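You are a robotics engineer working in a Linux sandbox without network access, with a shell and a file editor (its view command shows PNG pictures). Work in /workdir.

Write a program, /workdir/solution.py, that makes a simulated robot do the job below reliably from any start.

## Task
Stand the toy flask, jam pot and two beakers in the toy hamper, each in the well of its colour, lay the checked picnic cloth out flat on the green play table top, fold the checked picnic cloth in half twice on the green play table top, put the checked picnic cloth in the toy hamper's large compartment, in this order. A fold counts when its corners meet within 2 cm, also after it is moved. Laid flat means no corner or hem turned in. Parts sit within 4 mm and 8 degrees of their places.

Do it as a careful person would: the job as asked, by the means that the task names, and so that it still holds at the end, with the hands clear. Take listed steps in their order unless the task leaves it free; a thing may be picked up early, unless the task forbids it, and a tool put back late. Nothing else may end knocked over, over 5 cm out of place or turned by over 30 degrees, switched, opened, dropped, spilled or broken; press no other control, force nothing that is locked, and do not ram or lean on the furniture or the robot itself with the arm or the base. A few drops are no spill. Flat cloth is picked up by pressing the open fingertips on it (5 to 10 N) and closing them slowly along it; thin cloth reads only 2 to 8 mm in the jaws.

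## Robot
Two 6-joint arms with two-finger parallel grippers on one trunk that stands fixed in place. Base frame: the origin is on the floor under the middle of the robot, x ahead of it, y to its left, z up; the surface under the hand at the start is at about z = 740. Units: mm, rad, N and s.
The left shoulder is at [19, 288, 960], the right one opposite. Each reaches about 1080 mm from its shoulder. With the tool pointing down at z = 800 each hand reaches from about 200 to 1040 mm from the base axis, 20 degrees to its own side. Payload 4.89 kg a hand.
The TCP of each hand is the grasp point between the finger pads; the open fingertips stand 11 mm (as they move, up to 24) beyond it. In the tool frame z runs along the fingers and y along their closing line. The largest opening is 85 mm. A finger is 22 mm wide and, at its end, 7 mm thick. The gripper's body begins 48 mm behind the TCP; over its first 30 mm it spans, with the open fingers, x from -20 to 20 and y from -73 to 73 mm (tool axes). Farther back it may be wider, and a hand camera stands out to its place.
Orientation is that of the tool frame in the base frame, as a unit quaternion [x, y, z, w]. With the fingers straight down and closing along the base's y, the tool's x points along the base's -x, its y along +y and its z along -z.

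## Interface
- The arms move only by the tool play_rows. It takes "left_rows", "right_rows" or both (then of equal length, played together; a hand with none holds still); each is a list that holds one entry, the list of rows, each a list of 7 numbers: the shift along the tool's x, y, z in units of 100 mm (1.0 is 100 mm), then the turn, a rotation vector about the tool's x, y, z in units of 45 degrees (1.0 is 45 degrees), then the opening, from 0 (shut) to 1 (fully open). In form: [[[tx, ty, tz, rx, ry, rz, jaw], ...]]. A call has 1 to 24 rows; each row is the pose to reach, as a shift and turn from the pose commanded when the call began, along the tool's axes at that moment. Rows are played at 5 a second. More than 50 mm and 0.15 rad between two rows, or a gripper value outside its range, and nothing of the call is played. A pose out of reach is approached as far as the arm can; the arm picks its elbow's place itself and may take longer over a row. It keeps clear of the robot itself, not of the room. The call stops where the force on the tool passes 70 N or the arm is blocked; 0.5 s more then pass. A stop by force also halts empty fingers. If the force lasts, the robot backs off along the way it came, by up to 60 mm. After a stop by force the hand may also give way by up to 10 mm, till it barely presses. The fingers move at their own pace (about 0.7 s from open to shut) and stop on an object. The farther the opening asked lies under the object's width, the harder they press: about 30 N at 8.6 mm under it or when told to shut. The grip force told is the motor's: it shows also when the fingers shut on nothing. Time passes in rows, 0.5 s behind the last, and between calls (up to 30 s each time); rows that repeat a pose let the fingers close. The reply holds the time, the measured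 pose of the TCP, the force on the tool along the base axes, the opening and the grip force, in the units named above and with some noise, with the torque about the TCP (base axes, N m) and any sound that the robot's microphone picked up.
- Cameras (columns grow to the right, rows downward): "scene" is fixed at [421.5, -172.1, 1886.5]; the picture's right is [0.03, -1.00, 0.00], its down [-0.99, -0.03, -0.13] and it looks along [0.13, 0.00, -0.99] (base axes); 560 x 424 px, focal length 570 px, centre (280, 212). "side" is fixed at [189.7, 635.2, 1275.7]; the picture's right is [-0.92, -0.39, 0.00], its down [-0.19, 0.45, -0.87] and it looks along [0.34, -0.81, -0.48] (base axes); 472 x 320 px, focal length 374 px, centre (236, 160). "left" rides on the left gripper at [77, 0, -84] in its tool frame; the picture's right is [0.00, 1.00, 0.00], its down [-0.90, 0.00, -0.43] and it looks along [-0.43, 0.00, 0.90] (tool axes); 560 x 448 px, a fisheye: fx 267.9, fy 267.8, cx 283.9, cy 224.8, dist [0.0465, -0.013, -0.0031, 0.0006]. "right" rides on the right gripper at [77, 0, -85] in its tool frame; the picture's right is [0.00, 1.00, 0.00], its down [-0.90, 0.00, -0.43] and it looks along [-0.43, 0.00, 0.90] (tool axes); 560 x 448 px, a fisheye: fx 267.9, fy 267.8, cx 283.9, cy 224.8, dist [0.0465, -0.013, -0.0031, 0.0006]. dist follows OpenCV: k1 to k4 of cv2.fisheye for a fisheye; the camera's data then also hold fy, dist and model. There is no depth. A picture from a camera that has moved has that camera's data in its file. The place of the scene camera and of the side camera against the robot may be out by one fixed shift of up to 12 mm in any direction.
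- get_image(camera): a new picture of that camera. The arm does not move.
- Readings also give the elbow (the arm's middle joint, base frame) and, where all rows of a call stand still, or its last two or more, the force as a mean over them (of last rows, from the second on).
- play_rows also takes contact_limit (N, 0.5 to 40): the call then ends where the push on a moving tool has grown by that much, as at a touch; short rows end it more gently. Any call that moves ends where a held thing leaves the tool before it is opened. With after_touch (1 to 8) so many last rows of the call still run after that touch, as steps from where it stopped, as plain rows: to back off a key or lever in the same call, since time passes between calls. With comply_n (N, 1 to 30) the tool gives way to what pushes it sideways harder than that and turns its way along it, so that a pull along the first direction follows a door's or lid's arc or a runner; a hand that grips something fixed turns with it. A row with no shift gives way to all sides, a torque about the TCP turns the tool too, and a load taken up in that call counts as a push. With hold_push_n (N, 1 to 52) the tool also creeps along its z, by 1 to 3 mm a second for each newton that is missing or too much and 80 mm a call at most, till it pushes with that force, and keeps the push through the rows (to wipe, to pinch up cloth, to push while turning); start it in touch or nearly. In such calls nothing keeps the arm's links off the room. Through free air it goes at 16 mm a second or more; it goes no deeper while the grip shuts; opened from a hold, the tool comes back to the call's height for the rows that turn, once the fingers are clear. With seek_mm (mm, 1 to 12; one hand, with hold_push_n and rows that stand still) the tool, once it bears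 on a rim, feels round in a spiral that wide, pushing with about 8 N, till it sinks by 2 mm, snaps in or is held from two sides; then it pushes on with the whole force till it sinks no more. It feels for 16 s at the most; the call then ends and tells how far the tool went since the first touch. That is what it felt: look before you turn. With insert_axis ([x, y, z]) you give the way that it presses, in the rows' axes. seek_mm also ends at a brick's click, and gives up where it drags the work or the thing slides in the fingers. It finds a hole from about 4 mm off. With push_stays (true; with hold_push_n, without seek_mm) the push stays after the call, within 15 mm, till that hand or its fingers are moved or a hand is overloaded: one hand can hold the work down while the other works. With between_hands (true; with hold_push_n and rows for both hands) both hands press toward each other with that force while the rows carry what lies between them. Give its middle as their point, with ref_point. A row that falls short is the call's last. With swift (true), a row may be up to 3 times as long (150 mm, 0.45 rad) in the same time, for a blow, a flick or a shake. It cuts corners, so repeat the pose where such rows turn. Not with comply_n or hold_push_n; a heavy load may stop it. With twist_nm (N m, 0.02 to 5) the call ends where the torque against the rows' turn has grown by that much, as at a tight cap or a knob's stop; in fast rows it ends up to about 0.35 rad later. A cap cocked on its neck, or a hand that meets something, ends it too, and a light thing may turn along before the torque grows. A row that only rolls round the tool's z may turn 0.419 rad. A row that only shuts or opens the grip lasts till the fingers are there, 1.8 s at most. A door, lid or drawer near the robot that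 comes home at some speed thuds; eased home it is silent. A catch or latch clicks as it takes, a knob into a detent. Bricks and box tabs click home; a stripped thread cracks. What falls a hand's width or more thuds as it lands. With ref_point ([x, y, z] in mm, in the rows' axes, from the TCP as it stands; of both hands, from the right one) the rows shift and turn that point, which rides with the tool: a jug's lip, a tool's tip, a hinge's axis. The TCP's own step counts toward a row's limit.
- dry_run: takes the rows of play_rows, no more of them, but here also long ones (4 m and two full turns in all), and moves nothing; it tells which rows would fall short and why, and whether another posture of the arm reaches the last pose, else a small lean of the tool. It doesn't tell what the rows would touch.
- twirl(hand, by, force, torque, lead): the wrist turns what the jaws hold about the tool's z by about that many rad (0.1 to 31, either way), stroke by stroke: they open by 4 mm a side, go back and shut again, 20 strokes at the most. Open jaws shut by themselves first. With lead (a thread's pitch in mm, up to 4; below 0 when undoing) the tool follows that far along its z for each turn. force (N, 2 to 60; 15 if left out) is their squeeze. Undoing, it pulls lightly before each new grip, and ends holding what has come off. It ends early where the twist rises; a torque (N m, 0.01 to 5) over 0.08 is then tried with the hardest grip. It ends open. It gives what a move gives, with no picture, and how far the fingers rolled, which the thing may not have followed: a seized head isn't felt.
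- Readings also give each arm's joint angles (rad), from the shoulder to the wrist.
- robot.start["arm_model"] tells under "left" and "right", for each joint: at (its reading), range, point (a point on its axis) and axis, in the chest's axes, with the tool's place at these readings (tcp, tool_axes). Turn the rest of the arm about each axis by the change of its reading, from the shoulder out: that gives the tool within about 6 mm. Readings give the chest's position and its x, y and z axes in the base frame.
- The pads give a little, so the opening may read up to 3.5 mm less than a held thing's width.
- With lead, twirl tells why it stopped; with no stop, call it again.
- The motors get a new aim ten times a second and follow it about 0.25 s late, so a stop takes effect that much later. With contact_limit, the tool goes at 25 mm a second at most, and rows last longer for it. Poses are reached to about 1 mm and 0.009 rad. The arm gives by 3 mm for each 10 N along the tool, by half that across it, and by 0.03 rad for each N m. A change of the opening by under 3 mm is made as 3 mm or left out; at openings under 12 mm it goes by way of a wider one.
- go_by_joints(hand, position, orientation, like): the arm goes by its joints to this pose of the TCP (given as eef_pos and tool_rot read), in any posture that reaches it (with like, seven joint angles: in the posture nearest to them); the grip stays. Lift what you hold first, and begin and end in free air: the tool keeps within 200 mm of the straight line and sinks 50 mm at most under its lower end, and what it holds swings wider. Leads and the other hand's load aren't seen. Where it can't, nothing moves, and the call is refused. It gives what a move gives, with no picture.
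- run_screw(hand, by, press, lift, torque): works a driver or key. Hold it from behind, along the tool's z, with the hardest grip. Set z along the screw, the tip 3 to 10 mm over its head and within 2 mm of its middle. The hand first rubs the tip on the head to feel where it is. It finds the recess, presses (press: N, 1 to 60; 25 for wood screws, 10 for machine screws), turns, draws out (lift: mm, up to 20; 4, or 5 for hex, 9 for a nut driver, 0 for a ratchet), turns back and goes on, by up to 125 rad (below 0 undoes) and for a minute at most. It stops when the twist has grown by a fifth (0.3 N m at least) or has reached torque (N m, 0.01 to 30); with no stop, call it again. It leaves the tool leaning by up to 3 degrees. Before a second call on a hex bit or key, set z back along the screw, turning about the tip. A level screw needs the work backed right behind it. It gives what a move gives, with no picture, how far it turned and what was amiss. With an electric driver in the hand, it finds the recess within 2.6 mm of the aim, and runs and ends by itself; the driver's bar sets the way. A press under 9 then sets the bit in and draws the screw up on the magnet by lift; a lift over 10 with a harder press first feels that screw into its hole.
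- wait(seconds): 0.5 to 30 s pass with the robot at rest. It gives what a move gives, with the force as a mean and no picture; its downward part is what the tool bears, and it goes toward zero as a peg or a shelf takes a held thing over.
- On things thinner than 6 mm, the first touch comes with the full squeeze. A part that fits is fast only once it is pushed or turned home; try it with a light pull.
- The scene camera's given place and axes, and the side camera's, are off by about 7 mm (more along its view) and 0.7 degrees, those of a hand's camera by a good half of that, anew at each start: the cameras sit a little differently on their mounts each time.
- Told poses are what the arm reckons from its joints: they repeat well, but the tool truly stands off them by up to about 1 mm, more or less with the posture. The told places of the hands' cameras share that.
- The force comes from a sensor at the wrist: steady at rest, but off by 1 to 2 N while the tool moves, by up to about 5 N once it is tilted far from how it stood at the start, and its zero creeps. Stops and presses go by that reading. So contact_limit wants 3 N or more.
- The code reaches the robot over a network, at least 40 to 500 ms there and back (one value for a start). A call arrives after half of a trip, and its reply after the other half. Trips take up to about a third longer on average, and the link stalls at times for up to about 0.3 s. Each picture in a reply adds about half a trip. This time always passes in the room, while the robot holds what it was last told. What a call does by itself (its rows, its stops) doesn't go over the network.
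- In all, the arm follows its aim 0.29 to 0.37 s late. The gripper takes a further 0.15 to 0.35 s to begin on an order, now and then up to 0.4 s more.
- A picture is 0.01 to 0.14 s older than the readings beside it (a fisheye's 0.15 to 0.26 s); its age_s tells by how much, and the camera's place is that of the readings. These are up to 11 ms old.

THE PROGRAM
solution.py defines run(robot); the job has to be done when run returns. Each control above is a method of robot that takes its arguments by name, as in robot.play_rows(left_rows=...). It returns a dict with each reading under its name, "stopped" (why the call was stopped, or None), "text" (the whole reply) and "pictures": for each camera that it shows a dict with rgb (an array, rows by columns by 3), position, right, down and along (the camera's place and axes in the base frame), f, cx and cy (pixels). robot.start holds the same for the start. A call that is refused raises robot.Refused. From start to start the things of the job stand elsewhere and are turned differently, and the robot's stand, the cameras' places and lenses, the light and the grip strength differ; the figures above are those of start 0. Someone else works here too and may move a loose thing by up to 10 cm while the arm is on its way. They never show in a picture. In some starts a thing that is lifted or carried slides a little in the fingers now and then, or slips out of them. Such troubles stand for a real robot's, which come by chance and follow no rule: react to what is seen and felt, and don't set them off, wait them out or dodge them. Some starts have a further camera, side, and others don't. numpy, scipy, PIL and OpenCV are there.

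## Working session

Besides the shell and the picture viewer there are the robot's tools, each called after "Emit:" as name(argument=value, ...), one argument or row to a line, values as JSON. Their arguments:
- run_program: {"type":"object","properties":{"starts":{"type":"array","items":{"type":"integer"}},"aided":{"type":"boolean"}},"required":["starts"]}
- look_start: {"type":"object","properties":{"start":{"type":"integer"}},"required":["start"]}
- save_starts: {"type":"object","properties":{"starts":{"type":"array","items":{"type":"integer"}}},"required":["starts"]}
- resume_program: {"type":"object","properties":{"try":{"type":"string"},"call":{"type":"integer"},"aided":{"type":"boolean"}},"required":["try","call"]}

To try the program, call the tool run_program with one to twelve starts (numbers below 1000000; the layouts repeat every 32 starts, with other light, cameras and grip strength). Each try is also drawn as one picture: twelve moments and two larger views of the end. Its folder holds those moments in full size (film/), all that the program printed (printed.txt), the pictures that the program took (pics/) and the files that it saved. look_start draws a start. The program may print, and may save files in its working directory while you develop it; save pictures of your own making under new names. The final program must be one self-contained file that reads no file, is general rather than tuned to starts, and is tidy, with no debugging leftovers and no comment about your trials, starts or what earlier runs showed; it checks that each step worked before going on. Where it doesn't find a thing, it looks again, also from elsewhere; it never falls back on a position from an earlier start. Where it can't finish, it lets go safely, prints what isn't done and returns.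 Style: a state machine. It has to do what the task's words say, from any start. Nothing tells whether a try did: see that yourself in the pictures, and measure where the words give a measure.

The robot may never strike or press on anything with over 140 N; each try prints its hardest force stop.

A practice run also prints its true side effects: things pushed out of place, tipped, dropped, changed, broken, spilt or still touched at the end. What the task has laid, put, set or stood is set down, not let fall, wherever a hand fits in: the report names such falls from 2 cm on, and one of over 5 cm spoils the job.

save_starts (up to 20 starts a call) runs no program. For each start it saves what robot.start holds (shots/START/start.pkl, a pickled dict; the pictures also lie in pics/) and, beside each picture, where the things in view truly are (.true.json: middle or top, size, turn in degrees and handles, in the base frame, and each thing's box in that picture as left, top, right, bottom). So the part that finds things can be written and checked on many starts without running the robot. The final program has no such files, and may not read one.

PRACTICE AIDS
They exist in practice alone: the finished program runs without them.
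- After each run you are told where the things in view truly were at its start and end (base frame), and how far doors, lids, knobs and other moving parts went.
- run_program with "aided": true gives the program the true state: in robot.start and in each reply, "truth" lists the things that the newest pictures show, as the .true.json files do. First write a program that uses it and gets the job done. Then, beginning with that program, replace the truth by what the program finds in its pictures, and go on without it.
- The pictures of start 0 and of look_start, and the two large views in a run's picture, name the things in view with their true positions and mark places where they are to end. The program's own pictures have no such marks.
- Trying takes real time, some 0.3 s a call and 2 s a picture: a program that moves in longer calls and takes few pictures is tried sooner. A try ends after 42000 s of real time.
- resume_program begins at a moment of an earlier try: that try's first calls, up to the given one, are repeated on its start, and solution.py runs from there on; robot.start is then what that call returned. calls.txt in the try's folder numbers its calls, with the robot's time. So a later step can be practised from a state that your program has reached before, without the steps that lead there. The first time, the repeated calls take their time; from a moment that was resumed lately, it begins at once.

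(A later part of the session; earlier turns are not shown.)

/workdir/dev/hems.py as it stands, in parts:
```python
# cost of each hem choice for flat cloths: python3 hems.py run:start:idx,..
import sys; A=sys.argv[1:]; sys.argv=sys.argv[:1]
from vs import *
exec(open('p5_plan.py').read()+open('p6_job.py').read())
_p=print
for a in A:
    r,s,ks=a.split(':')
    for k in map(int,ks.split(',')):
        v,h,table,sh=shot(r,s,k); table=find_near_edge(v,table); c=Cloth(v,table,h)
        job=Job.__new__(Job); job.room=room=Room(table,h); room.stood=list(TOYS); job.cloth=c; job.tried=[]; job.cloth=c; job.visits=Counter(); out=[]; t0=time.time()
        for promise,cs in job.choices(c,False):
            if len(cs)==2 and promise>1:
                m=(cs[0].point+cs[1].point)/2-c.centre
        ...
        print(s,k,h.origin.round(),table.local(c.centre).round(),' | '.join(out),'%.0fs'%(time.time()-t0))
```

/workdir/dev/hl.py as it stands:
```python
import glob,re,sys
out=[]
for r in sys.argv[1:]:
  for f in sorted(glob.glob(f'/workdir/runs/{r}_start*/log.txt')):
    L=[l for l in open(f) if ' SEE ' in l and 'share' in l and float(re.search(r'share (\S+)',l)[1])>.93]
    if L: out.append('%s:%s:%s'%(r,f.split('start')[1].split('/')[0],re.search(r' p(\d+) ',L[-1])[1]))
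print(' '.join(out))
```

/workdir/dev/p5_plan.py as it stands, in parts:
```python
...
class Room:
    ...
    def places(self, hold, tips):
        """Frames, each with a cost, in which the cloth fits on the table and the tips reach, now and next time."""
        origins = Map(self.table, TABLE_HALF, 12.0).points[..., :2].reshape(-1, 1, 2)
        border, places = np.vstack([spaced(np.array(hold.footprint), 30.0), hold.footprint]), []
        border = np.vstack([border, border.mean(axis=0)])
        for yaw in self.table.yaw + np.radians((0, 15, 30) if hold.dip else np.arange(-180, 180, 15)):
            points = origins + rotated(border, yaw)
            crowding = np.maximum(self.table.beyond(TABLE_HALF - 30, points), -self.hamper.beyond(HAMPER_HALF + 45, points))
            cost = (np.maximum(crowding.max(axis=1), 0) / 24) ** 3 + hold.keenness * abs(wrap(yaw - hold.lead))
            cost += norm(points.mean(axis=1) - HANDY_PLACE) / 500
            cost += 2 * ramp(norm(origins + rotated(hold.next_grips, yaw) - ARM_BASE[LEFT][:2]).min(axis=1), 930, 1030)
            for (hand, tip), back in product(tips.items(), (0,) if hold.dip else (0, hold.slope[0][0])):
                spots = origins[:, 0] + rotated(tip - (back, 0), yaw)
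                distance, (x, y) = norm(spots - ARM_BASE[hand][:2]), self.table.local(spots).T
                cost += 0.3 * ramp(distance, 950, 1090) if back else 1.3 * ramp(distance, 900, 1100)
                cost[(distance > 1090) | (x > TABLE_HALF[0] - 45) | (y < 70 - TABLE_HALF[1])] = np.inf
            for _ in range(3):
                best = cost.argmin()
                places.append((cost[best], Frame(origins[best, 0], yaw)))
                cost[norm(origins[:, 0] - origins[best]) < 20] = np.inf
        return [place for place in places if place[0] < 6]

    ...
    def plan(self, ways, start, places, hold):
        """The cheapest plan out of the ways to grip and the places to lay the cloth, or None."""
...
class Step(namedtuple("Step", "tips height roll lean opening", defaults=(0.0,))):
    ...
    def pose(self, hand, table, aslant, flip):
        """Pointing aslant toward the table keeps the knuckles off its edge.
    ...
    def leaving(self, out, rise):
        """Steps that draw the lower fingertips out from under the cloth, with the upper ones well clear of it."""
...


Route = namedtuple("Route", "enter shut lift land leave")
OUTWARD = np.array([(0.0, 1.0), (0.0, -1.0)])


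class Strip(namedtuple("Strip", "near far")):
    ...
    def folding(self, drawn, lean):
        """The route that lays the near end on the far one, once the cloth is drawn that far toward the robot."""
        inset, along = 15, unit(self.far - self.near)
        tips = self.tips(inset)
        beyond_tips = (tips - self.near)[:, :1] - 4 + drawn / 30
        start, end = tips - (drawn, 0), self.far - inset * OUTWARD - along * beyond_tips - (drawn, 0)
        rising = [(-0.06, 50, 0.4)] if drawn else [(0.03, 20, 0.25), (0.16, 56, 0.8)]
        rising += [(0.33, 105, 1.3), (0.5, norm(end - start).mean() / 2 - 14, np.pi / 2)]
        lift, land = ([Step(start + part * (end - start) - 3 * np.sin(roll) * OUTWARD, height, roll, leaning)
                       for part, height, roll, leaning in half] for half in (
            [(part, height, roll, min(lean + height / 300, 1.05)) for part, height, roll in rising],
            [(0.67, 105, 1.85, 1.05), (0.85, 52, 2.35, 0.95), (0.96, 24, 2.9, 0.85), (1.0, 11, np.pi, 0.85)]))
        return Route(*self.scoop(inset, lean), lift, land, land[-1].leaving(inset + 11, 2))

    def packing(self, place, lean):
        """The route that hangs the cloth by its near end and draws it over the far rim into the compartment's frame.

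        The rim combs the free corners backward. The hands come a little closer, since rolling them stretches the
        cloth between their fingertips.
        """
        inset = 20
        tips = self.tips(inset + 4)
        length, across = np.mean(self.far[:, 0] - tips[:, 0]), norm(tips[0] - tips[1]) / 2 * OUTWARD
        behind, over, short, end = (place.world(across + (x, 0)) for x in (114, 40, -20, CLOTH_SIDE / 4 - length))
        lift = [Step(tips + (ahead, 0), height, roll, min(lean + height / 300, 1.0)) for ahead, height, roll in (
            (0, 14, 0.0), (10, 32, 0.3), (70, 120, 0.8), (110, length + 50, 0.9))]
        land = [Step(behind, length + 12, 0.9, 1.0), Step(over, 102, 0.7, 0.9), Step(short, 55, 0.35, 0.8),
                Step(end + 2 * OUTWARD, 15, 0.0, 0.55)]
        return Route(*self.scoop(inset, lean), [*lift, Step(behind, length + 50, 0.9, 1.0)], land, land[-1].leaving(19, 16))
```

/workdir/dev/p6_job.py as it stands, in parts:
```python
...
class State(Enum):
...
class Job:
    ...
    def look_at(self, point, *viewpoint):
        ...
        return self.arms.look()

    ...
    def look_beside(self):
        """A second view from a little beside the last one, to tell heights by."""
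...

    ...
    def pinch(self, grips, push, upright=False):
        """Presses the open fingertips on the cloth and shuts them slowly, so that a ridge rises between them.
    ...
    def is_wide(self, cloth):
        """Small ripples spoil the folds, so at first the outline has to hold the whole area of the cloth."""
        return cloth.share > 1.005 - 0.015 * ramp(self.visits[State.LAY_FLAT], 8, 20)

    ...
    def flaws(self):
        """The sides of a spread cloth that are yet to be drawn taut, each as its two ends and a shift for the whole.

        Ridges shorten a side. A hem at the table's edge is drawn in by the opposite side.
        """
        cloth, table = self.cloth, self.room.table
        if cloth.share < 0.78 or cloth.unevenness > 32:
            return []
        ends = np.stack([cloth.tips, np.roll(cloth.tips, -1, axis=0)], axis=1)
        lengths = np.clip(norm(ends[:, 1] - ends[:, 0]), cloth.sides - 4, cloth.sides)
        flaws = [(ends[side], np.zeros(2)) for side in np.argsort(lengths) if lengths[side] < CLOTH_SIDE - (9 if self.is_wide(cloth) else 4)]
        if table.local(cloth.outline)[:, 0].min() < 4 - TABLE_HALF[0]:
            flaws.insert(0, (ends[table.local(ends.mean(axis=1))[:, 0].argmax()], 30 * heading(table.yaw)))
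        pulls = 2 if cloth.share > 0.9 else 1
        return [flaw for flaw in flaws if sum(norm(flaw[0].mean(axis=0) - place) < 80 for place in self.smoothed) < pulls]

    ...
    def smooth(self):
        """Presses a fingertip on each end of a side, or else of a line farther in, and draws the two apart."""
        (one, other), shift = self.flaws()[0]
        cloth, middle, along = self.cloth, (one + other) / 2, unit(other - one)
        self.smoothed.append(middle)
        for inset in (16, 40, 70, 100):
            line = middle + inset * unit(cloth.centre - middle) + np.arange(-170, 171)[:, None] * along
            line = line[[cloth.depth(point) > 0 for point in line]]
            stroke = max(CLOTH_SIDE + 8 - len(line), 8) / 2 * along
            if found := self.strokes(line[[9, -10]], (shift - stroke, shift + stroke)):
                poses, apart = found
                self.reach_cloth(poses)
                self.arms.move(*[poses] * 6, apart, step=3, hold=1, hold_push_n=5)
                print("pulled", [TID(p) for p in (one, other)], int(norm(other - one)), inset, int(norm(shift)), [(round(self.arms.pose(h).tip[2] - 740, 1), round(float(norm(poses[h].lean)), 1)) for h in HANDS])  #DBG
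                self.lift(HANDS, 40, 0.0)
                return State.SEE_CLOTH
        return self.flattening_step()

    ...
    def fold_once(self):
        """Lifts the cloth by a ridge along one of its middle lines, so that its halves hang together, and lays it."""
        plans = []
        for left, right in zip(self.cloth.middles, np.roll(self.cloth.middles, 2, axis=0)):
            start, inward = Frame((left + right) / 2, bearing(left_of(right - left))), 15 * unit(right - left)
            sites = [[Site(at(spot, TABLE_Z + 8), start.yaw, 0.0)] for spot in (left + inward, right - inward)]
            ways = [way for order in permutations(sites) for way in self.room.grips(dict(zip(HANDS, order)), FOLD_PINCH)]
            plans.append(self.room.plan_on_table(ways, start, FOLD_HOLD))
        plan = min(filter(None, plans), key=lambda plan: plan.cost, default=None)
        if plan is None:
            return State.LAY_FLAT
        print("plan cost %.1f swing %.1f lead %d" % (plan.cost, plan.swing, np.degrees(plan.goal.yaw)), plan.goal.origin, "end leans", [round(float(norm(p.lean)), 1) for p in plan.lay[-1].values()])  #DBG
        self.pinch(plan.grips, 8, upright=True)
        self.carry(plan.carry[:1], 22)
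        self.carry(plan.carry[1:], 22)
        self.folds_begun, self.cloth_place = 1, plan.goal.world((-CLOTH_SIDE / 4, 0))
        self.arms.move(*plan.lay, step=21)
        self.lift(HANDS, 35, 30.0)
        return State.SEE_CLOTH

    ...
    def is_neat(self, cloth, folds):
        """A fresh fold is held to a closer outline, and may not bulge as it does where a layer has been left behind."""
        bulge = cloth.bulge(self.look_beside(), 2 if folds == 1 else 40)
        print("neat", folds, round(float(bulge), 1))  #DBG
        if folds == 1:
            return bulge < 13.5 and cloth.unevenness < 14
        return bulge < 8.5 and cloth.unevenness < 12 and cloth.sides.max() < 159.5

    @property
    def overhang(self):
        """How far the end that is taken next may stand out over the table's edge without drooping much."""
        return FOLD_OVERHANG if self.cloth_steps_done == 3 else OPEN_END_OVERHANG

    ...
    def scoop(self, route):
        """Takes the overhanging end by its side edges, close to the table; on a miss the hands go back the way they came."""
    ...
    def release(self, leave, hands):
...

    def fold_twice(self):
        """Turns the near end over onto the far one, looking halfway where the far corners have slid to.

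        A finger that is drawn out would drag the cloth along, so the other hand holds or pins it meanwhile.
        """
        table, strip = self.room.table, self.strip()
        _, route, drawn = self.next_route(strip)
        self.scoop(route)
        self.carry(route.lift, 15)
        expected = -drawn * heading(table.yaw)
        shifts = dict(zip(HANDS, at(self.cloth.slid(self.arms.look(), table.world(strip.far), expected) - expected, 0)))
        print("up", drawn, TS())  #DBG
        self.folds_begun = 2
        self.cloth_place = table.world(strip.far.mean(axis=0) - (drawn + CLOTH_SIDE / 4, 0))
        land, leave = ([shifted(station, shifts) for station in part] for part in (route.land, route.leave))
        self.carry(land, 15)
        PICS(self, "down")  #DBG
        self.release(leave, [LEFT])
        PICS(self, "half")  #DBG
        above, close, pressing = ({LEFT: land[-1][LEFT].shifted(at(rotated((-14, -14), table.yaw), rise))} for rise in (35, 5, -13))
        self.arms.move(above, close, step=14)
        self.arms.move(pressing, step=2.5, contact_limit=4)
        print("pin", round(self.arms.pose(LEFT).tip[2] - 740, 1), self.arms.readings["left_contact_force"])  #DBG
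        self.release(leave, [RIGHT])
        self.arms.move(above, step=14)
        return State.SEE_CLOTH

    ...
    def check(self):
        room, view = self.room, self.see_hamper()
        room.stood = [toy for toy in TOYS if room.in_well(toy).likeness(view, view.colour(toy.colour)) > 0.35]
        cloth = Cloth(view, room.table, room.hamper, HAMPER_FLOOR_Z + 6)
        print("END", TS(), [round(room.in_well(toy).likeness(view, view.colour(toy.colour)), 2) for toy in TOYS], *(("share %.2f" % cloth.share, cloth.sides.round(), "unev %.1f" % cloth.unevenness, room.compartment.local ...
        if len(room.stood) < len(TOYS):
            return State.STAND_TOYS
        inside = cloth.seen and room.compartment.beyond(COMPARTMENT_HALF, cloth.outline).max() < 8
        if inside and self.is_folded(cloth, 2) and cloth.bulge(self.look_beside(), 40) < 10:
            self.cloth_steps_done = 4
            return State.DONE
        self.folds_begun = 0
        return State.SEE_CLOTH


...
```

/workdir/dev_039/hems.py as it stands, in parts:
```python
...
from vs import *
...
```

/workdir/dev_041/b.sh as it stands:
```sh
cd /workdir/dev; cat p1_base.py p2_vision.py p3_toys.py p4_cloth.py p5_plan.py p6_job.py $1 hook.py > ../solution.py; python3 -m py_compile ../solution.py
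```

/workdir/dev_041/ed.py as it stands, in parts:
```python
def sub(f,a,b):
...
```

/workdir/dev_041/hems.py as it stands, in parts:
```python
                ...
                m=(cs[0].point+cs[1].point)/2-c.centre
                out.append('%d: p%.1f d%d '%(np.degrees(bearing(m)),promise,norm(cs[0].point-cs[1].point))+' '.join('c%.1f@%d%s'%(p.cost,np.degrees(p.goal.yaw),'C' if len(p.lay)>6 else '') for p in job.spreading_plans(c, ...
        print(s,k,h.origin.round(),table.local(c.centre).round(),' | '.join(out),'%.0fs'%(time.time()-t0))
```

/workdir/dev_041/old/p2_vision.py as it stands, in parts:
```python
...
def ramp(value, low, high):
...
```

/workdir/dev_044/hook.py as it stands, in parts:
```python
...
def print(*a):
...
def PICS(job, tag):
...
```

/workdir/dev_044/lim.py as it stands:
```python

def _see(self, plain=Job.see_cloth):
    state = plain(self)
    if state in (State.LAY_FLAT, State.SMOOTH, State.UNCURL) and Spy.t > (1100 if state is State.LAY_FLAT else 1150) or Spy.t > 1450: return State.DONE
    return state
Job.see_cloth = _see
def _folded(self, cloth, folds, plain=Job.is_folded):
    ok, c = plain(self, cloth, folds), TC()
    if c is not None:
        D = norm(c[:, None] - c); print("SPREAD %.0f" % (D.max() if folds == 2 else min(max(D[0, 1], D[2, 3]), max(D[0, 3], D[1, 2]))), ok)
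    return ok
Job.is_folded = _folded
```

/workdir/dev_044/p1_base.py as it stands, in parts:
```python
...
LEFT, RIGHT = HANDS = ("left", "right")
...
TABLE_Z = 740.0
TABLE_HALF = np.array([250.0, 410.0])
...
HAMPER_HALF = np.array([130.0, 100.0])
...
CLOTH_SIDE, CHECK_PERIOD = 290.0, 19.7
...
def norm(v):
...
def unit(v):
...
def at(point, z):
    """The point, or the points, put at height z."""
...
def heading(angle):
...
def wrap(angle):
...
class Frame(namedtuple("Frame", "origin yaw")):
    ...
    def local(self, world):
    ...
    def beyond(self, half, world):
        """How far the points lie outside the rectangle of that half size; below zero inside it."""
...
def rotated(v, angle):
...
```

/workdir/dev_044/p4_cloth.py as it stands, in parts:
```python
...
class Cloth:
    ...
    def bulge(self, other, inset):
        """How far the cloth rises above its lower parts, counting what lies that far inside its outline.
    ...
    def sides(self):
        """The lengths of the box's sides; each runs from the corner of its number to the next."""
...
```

View /workdir/dev/m.png

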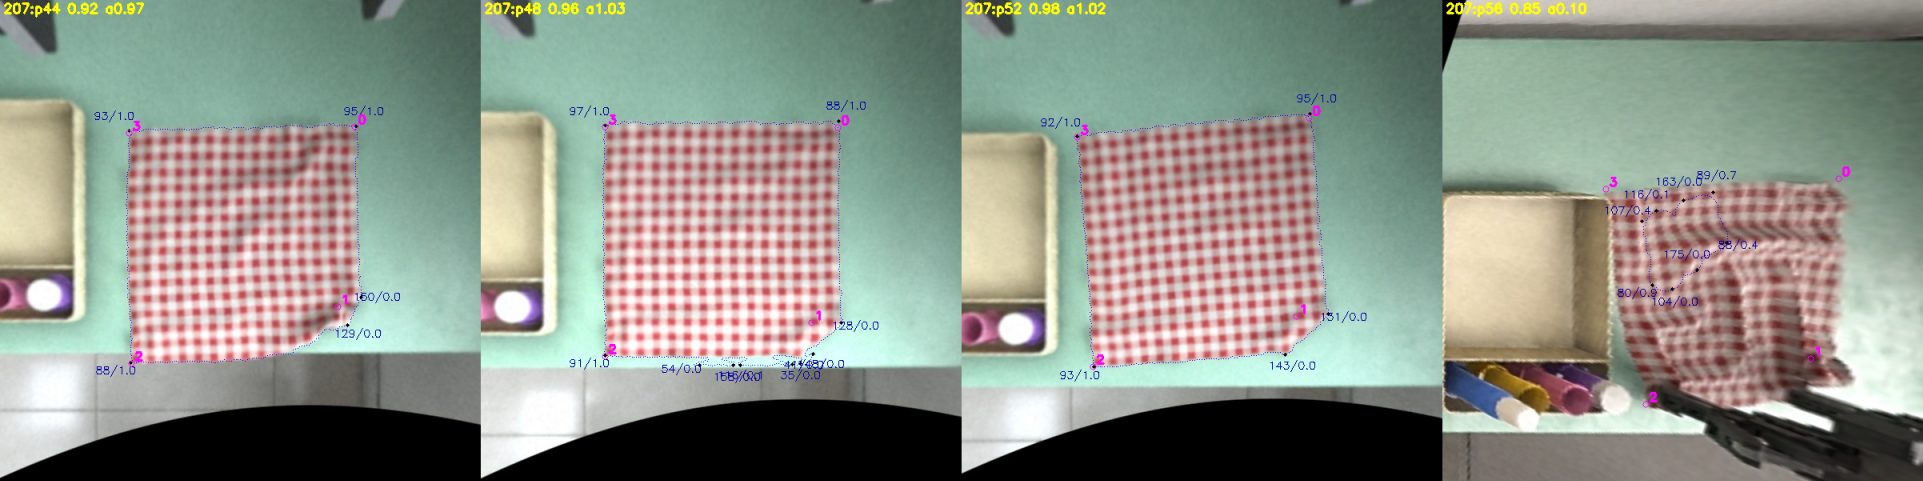

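```bash
cd /workdir/dev; cat > ed9.py <<'E'
from ed import *
sub('p5_plan.py','''        """Frames, each with a cost, in which the cloth fits on the table and the tips reach, now and next time."""
''','''        """Frames, each with a cost, in which the cloth fits on the table and the tips reach, now and next time.

        Where the reach is short, a hem that is drawn over the near edge may be left hanging there.
        """
''')
sub('p5_plan.py','''            points = origins + rotated(border, yaw)
            crowding = np.maximum(self.table.beyond(TABLE_HALF - 30, points), -self.hamper.beyond(HAMPER_HALF + 45, points))
            cost = (np.maximum(crowding.max(axis=1), 0) / 24) ** 3 + hold.keenness * abs(wrap(yaw - hold.lead))
''','''            points = origins + rotated(border, yaw)
            hanging = np.clip(8 - TABLE_HALF[0] - self.table.local(points)[..., :1], 0, 80 * (hold.dip > 0))
            points = points + hanging * heading(self.table.yaw)
            crowding = np.maximum(self.table.beyond(TABLE_HALF - 30, points), -self.hamper.beyond(HAMPER_HALF + 45, points))
            cost = (np.maximum(crowding.max(axis=1), 0) / 24) ** 3 + hanging.max(axis=(1, 2)) / 70
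            cost += hold.keenness * abs(wrap(yaw - hold.lead))
''')
sub('p5_plan.py','''        """The route that lays the near end on the far one, once the cloth is drawn that far toward the robot."""
        inset, along = 15, unit(self.far - self.near)
        tips = self.tips(inset)
        beyond_tips = (tips - self.near)[:, :1] - 4 + drawn / 30
        start, end = tips - (drawn, 0), self.far - inset * OUTWARD - along * beyond_tips - (drawn, 0)
''','''        """The route that lays the near end on the far one, once the cloth is drawn that far toward the robot."""
        inset, along = 15, unit(self.far - self.near)
        tips = self.tips(inset + SLACK)
        beyond_tips = (tips - self.near)[:, :1] - 3 + drawn / 30
        across = norm(tips[0] - tips[1]) / 2 * unit(self.far - self.far.mean(axis=0))
        start, end = tips - (drawn, 0), self.far.mean(axis=0) + across - along * beyond_tips + (-drawn, 2)
''')
sub('p5_plan.py','''        return Route(*self.scoop(inset, lean), lift, land, land[-1].leaving(inset + 11, 2))''','''        return Route(*self.scoop(inset, lean), lift, land, land[-1].leaving(inset + SLACK + 8, 2))''')
sub('p5_plan.py','''        The rim combs the free corners backward. The hands come a little closer, since rolling them stretches the
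        cloth between their fingertips.
        """
        inset = 20
        tips = self.tips(inset + 4)
''','''        The rim combs the free corners backward.
        """
        inset = 20
        tips = self.tips(inset + SLACK)
''')
sub('p5_plan.py','''OUTWARD = np.array([(0.0, 1.0), (0.0, -1.0)])
''','''OUTWARD = np.array([(0.0, 1.0), (0.0, -1.0)])
SLACK = 4.5  # Shutting jaws take up some of the cloth between the hands, so each hand comes this much closer.
''')
sub('p6_job.py','''        if cloth.share < 0.78 or cloth.unevenness > 32:
            return []
        ends = np.stack([cloth.tips, np.roll(cloth.tips, -1, axis=0)], axis=1)
        lengths = np.clip(norm(ends[:, 1] - ends[:, 0]), cloth.sides - 4, cloth.sides)
        flaws = [(ends[side], np.zeros(2)) for side in np.argsort(lengths) if lengths[side] < CLOTH_SIDE - (9 if self.is_wide(cloth) else 4)]
        if table.local(cloth.outline)[:, 0].min() < 4 - TABLE_HALF[0]:
            flaws.insert(0, (ends[table.local(ends.mean(axis=1))[:, 0].argmax()], 30 * heading(table.yaw)))
''','''        depths = table.local(cloth.outline)[:, 0] + TABLE_HALF[0]
        hangs = depths.min() < 4
        if cloth.share < 0.78 - 0.13 * hangs or cloth.unevenness > 32:
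            return []
        ends = np.stack([cloth.tips, np.roll(cloth.tips, -1, axis=0)], axis=1)
        lengths = np.clip(norm(ends[:, 1] - ends[:, 0]), cloth.sides - 4, cloth.sides)
        shortest = CLOTH_SIDE - (9 if self.is_wide(cloth) else 4)
        flaws = [(ends[side], np.zeros(2)) for side in np.argsort(lengths) if lengths[side] < shortest]
        if hangs:
            far_side = table.local(ends.mean(axis=1))[:, 0].argmax()
            missing = CLOTH_SIDE - cloth.sides[[far_side - 1, far_side - 3]].min()
            flaws.insert(0, (ends[far_side], np.clip(missing + 18, 30, 95) * heading(table.yaw)))
''')
sub('p6_job.py','''        for inset in (16, 40, 70, 100):''','''        for inset in (16, 40, 70, 100, 130):''')
sub('p6_job.py','''        bulge = cloth.bulge(self.look_beside(), 2 if folds == 1 else 40)
        print("neat", folds, round(float(bulge), 1))  #DBG
        if folds == 1:
            return bulge < 13.5 and cloth.unevenness < 14
        return bulge < 8.5 and cloth.unevenness < 12 and cloth.sides.max() < 159.5
''','''        bulge = cloth.bulge(self.look_beside(), 2 if folds == 1 else 40)
        print("neat", folds, round(float(bulge), 1))  #DBG
        excess = [bulge - 12.5, cloth.unevenness - 14] if folds == 1 else [bulge - 8.5, cloth.unevenness - 12, cloth.sides.max() - 159.5]
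        return max(excess) < 3 * self.haste

    @property
    def haste(self):
        """Grows from 0 to 1 as the tries to lay the cloth flat run out."""
        return ramp(self.visits[State.LAY_FLAT], 10, 26)
''')
sub('p6_job.py','''1.005 - 0.015 * ramp(self.visits[State.LAY_FLAT], 8, 20)''','''1.005 - 0.02 * self.haste''')
sub('p6_job.py','''cloth.bulge(self.look_beside(), 40) < 10:''','''cloth.bulge(self.look_beside(), 40) < 10 + 3 * self.haste:''')
sub('p6_job.py','''        self.pinch(plan.grips, 8, upright=True)
''','''        self.look_at(at(self.cloth.centre - (110, 0), TABLE_Z), 380, 0.0, 0.75); print("oblique")  #DBG
        self.pinch(plan.grips, 8, upright=True)
''')
sub('p6_job.py','''        PICS(self, "down")  #DBG
        self.release(leave, [LEFT])''','''        PICS(self, "down"); print("forces", [self.arms.readings[h + "_contact_force"] for h in HANDS], [(self.arms.pose(h).tip - land[-1][h].tip) for h in HANDS])  #DBG
        self.release(leave, [LEFT])''')
E
python3 ed9.py; sh b.sh lim.py; python3 hems.py 044:207:48,52,64 043:175:54,85 2>&1 | cut -c1-400; sed -n 1,60p p2_vision.py | grep -n "def \|aslant"
```

```text
207 48 [851.  33.] [-90. -36.] -91: p2.2 d304  | 0: p2.3 d291  | 173: p1.0 d257 c8.0@89 c6.9@-165 | 0: p3.3 d291  | 90: p3.3 d288 c5.7@14C | -81: p1.9 d251  | -88: p1.3 d293 c6.7@-105 10s
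207 52 [851.  33.] [-66. -11.] -85: p2.2 d300 c8.0@-105 | 4: p2.3 d293  | 95: p3.3 d289 c6.6@14C | -175: p1.3 d298 c5.0@-180 | 174: p1.8 d242 c9.4@74 c6.2@-180 | 4: p3.3 d292  | -77: p1.9 d254  8s
207 64 [851.  33.] [-71. -24.] -94: p2.2 d296 c6.7@-105 | -3: p2.3 d294  | -3: p3.3 d293  | 178: p1.4 d293 c4.8@-180 | 168: p1.7 d240 c8.8@14 c6.3@-180 | 87: p3.3 d292 c6.7@14C | -86: p1.9 d250 c6.1@-90 10s
175 54 [849.  34.] [-95.   1.] 174: p2.3 d280 c6.5@15C c7.1@-179 | 91: p2.3 d289 c5.9@90 | 174: p3.1 d280 c7.1@-179 c6.5@15C | -3: p3.0 d287  | -92: p3.3 d297 c8.1@-104 | 91: p3.0 d289 c6.3@0C 12s
175 85 [849.  34.] [-84. -25.] 178: p2.2 d270 c7.6@15C c6.5@-89 | 90: p2.3 d283 c5.3@15C | 176: p1.3 d261 c7.9@90 c5.4@-89 | 178: p1.3 d273 c9.0@90 c4.8@-89 | 90: p3.2 d282 c5.5@15C | -96: p1.3 d255 c5.8@-89 | -99: p1.2 d241 c6.7@-89 | -3: p2.1 d271  | -6: p2.5 d285  16s
10:def pick(layer, pixels, blend=cv2.INTER_LINEAR):
21:    def __init__(self, picture, mount_error):
39:    def remount(self, error):
45:    def bend(self, angle):
48:    def project(self, points):
55:    def on_level(self, pixels, z):
```

```bash
cd /workdir/dev; sed -i "s/'c%.1f@%d%s'%(p.cost,np.degrees(p.goal.yaw),'C' if len(p.lay)>6 else '')/'c%.1f@%d%s'%(p.cost,np.degrees(p.goal.yaw),'C%s'%(table.local(p.goal.world([(-294,147),(-294,-147)]))[:,0]+250).round() if len(p.lay)>6 else '')/" hems.py; python3 hems.py 044:207:48,52,64 043:175:54,85 $(python3 hl.py 044) 2>&1 | cut -c1-330
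```

```text
207 48 [851.  33.] [-90. -36.] -91: p2.2 d304  | 0: p2.3 d291  | 173: p1.0 d257 c8.0@89 c6.9@-165 | 0: p3.3 d291  | 90: p3.3 d288 c5.7@14C[-58.  18.] | -81: p1.9 d251  | -88: p1.3 d293 c6.7@-105 10s
207 52 [851.  33.] [-66. -11.] -85: p2.2 d300 c8.0@-105 | 4: p2.3 d293  | 95: p3.3 d289 c6.6@14C[-58.  18.] | -175: p1.3 d298 c5.0@-180 | 174: p1.8 d242 c9.4@74 c6.2@-180 | 4: p3.3 d292  | -77: p1.9 d254  8s
207 64 [851.  33.] [-71. -24.] -94: p2.2 d296 c6.7@-105 | -3: p2.3 d294  | -3: p3.3 d293  | 178: p1.4 d293 c4.8@-180 | 168: p1.7 d240 c8.8@14 c6.3@-180 | 87: p3.3 d292 c6.7@14C[-58.  18.] | -86: p1.9 d250 c6.1@-90 10s
175 54 [849.  34.] [-95.   1.] 174: p2.3 d280 c6.5@15C[-46.  30.] c7.1@-179 | 91: p2.3 d289 c5.9@90 | 174: p3.1 d280 c7.1@-179 c6.5@15C[-46.  30.] | -3: p3.0 d287  | -92: p3.3 d297 c8.1@-104 | 91: p3.0 d289 c6.3@0C[-6. -6.] 13s
175 85 [849.  34.] [-84. -25.] 178: p2.2 d270 c7.6@15C[-46.  30.] c6.5@-89 | 90: p2.3 d283 c5.3@15C[-70.   6.] | 176: p1.3 d261 c7.9@90 c5.4@-89 | 178: p1.3 d273 c9.0@90 c4.8@-89 | 90: p3.2 d282 c5.5@15C[-70.   6.] | -96: p1.3 d255 c5.8@-89 | -99: p1.2 d241 c6.7@-89 | -3: p2.1 d271  | -6: p2.5 d285  15s
152 53 [ 500. -117.] [-60. -28.] 88: p2.3 d290 c1.8@15C[ 50. 126.] c5.8@-164 | 0: p2.3 d293 c1.5@15C[ 26. 102.] | -89: p3.3 d291 c6.0@-89 | 88: p3.3 d291 c5.8@-164 c1.8@15C[ 50. 126.] | 0: p3.3 d292 c1.6@15C[ 26. 102.] | -178: p3.3 d296 c5.5@-89 8s
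160 116 [600.  83.] [-41. -31.] 83: p2.3 d290 c0.7@-1C[30. 30.] c5.8@-106 | -4: p2.3 d292 c0.5@-1C[42. 42.] | -94: p3.2 d283 c4.1@-91 | 177: p3.3 d291 c4.2@-91 c4.1@-1C[42. 42.] | -4: p3.3 d292 c0.5@-1C[42. 42.] | 83: p3.3 d291 c5.8@-106 c0.7@-1C[42. 42.] 16s
162 66 [499.  82.] [ 76. -55.] 90: p2.3 d288 c2.0@0C[114. 114.] c7.1@-119 | 2: p2.3 d287 c0.8@0C[138. 138.] | 90: p3.3 d288 c7.1@-119 c2.0@0C[114. 114.] | -179: p3.3 d291 c4.1@-75 c6.0@14 | 2: p3.1 d287 c0.7@0C[138. 138.] | -88: p3.1 d291 c5.2@-75 13s
163 50 [650.  32.] [-68. -11.] 179: p2.3 d290 c4.4@-90 c4.7@0C[30. 30.] | -91: p2.3 d293 c4.5@-90 | 88: p3.3 d288 c6.1@-135 c0.9@0C[30. 30.] | 179: p3.3 d290 c4.4@-90 c4.7@0C[30. 30.] | -91: p3.3 d293 c4.7@-90 | 0: p3.3 d287 c0.9@0C[30. 30.] 50s
164 66 [800.  82.] [-71. -39.] 96: p2.3 d291 c2.2@0C[18. 18.] c5.9@-90 | 9: p2.3 d284 c3.2@0C[30. 30.] | 96: p3.3 d291 c6.2@-90 c2.0@0C[18. 18.] | -82: p3.3 d294 c6.0@-90 | -171: p3.3 d292 c5.0@-90 | 9: p3.2 d284 c3.2@0C[30. 30.] 11s
165 46 [750. -16.] [-61. -26.] 91: p2.3 d295 c3.8@0C[18. 18.] c9.4@-164 | 1: p2.3 d293 c3.9@0C[18. 18.] | -89: p3.1 d280 c7.9@-89 | 1: p3.3 d294 c4.0@0C[18. 18.] | 91: p3.3 d295 c9.7@-104 c2.4@0C[18. 18.] | -176: p3.3 d294 c5.7@-89 11s
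169 100 [699.  82.] [-67.  10.] 90: p2.3 d293 c1.1@0C[18. 18.] c4.3@-90 | 2: p2.3 d294 c0.8@0C[18. 18.] | 90: p3.3 d293 c4.4@-90 c0.8@0C[18. 18.] | -177: p3.3 d291 c4.2@-90 | -88: p3.3 d295 c4.1@-90 | 2: p3.3 d295 c0.7@0C[18. 18.] 18s
172 115 [700. -18.] [-44. -73.] 98: p2.3 d289 c2.0@0C[30. 30.] c6.5@-89 | 11: p2.3 d292 c3.3@0C[18. 18.] | 11: p3.0 d292 c3.5@0C[18. 18.] | -80: p3.0 d287  | 97: p3.3 d289 c6.6@-89 c2.1@0C[30. 30.] | -169: p3.3 d294 c5.2@-89 7s
182 48 [500.  83.] [ 26. -19.] -89: p2.3 d291 c3.8@-75 c4.6@0C[114. 114.] | -2: p2.3 d290 c0.7@0C[138. 138.] c7.1@-75 | -2: p3.3 d289 c6.0@-75 c0.7@0C[138. 138.] | -89: p3.3 d291 c4.7@0C[114. 114.] c3.7@-75 | 179: p3.3 d293 c3.9@-75 c4.7@0C[114. 114.] | 88: p3.3 d295 c5.8@-105 c0.7@0C[114. 114.] 30s
190 58 [601. -17.] [-68.   4.] -179: p2.3 d288 c3.9@29C[ 20. 167.] c4.8@-90 | 91: p2.3 d291 c6.4@-90 c0.9@0C[18. 18.] | 91: p3.3 d292 c6.2@-90 c0.9@0C[18. 18.] | -179: p3.3 d288 c4.8@-90 c3.9@29C[ 20. 167.] | 0: p3.3 d288 c0.8@0C[30. 30.] | -88: p3.3 d289 c4.7@-90 12s
206 64 [ 650. -167.] [-74. -39.] 92: p2.3 d295 c4.9@14C[ 26. 102.] | 2: p2.3 d298 c5.0@0C[18. 18.] | -174: p3.2 d291 c7.2@-180 | 2: p3.3 d297 c5.0@0C[18. 18.] | -86: p2.8 d271  | 92: p3.3 d295 c9.9@-180 c4.8@0C[18. 18.] | -76: p1.4 d214  11s
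207 64 [851.  33.] [-71. -24.] -94: p2.2 d296 c6.7@-105 | -3: p2.3 d294  | -3: p3.3 d293  | 178: p1.4 d293 c4.8@-180 | 168: p1.7 d240 c8.8@14 c6.3@-180 | 87: p3.3 d292 c6.7@14C[-58.  18.] | -86: p1.9 d250 c6.1@-90 9s
```

```bash
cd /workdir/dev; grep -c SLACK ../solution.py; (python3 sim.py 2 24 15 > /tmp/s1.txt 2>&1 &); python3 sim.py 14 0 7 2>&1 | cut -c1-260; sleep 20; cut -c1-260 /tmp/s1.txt
```

```text
4
14 [ 650 -167] kite as flat half quarter packed 523s cpu52 [-5. 15.] costs 1.2@119 4.1@0 9.0@-180 2.7@0 ['-3. 90.] [ 461.4 -346.9  746.4   -3.1    0.    -0.8   62. ] [ 475.5 -475.3  748.4   -0.2    0.2    1.1   47.8]', '-5. 90.] [ 461.4 -346.9  746.4   -3.1   
0 [600  83] kite as flat half quarter packed 498s cpu36 [-1. 18.] costs 0.7@150 1.5@0 3.8@-90 0.3@0 []
7 [800  83] kite as flat half quarter packed 513s cpu43 [-6.  9.] costs 1.0@119 2.8@0 4.4@-89 0.4@0 ['-6. 62.] [ 732.7 -264.4  749.3   -2.    -0.2   -0.4    3. ] [ 930.3 -328.6  745.     0.6    0.     0.     3. ]', '-6. 62.] [ 732.7 -264.4  753.3   -2.    -0.2
2 [500  83] kite as flat half quarter packed 501s cpu46 [-0. -1.] costs 0.5@135 1.6@0 3.8@-90 0.3@0 []
24 [ 500 -117] kite as flat half quarter packed 543s cpu37 [-5.  9.] costs 0.9@150 2.2@0 4.8@-90 0.7@0 ['-5. 53.] [ 317.9 -329.4  740.8   -2.9    0.1   -0.6   62. ] [ 327.4 -456.5  748.4   -0.2    0.2    1.1   47.8]', '-5. 64.] [ 321.9 -281.2  743.7    0.3    
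```

```bash
sleep 30; tail -n +3 /tmp/s1.txt | cut -c1-260
```

```text
15 [850  33] kite as flat kite as flat flat half quarter packed 741s cpu84 [ 0. 13.] costs 1.0@105 4.7@-90 6.6@14 0.9@119 4.8@90 5.8@-105 6.7@0 1.4@0 []
```

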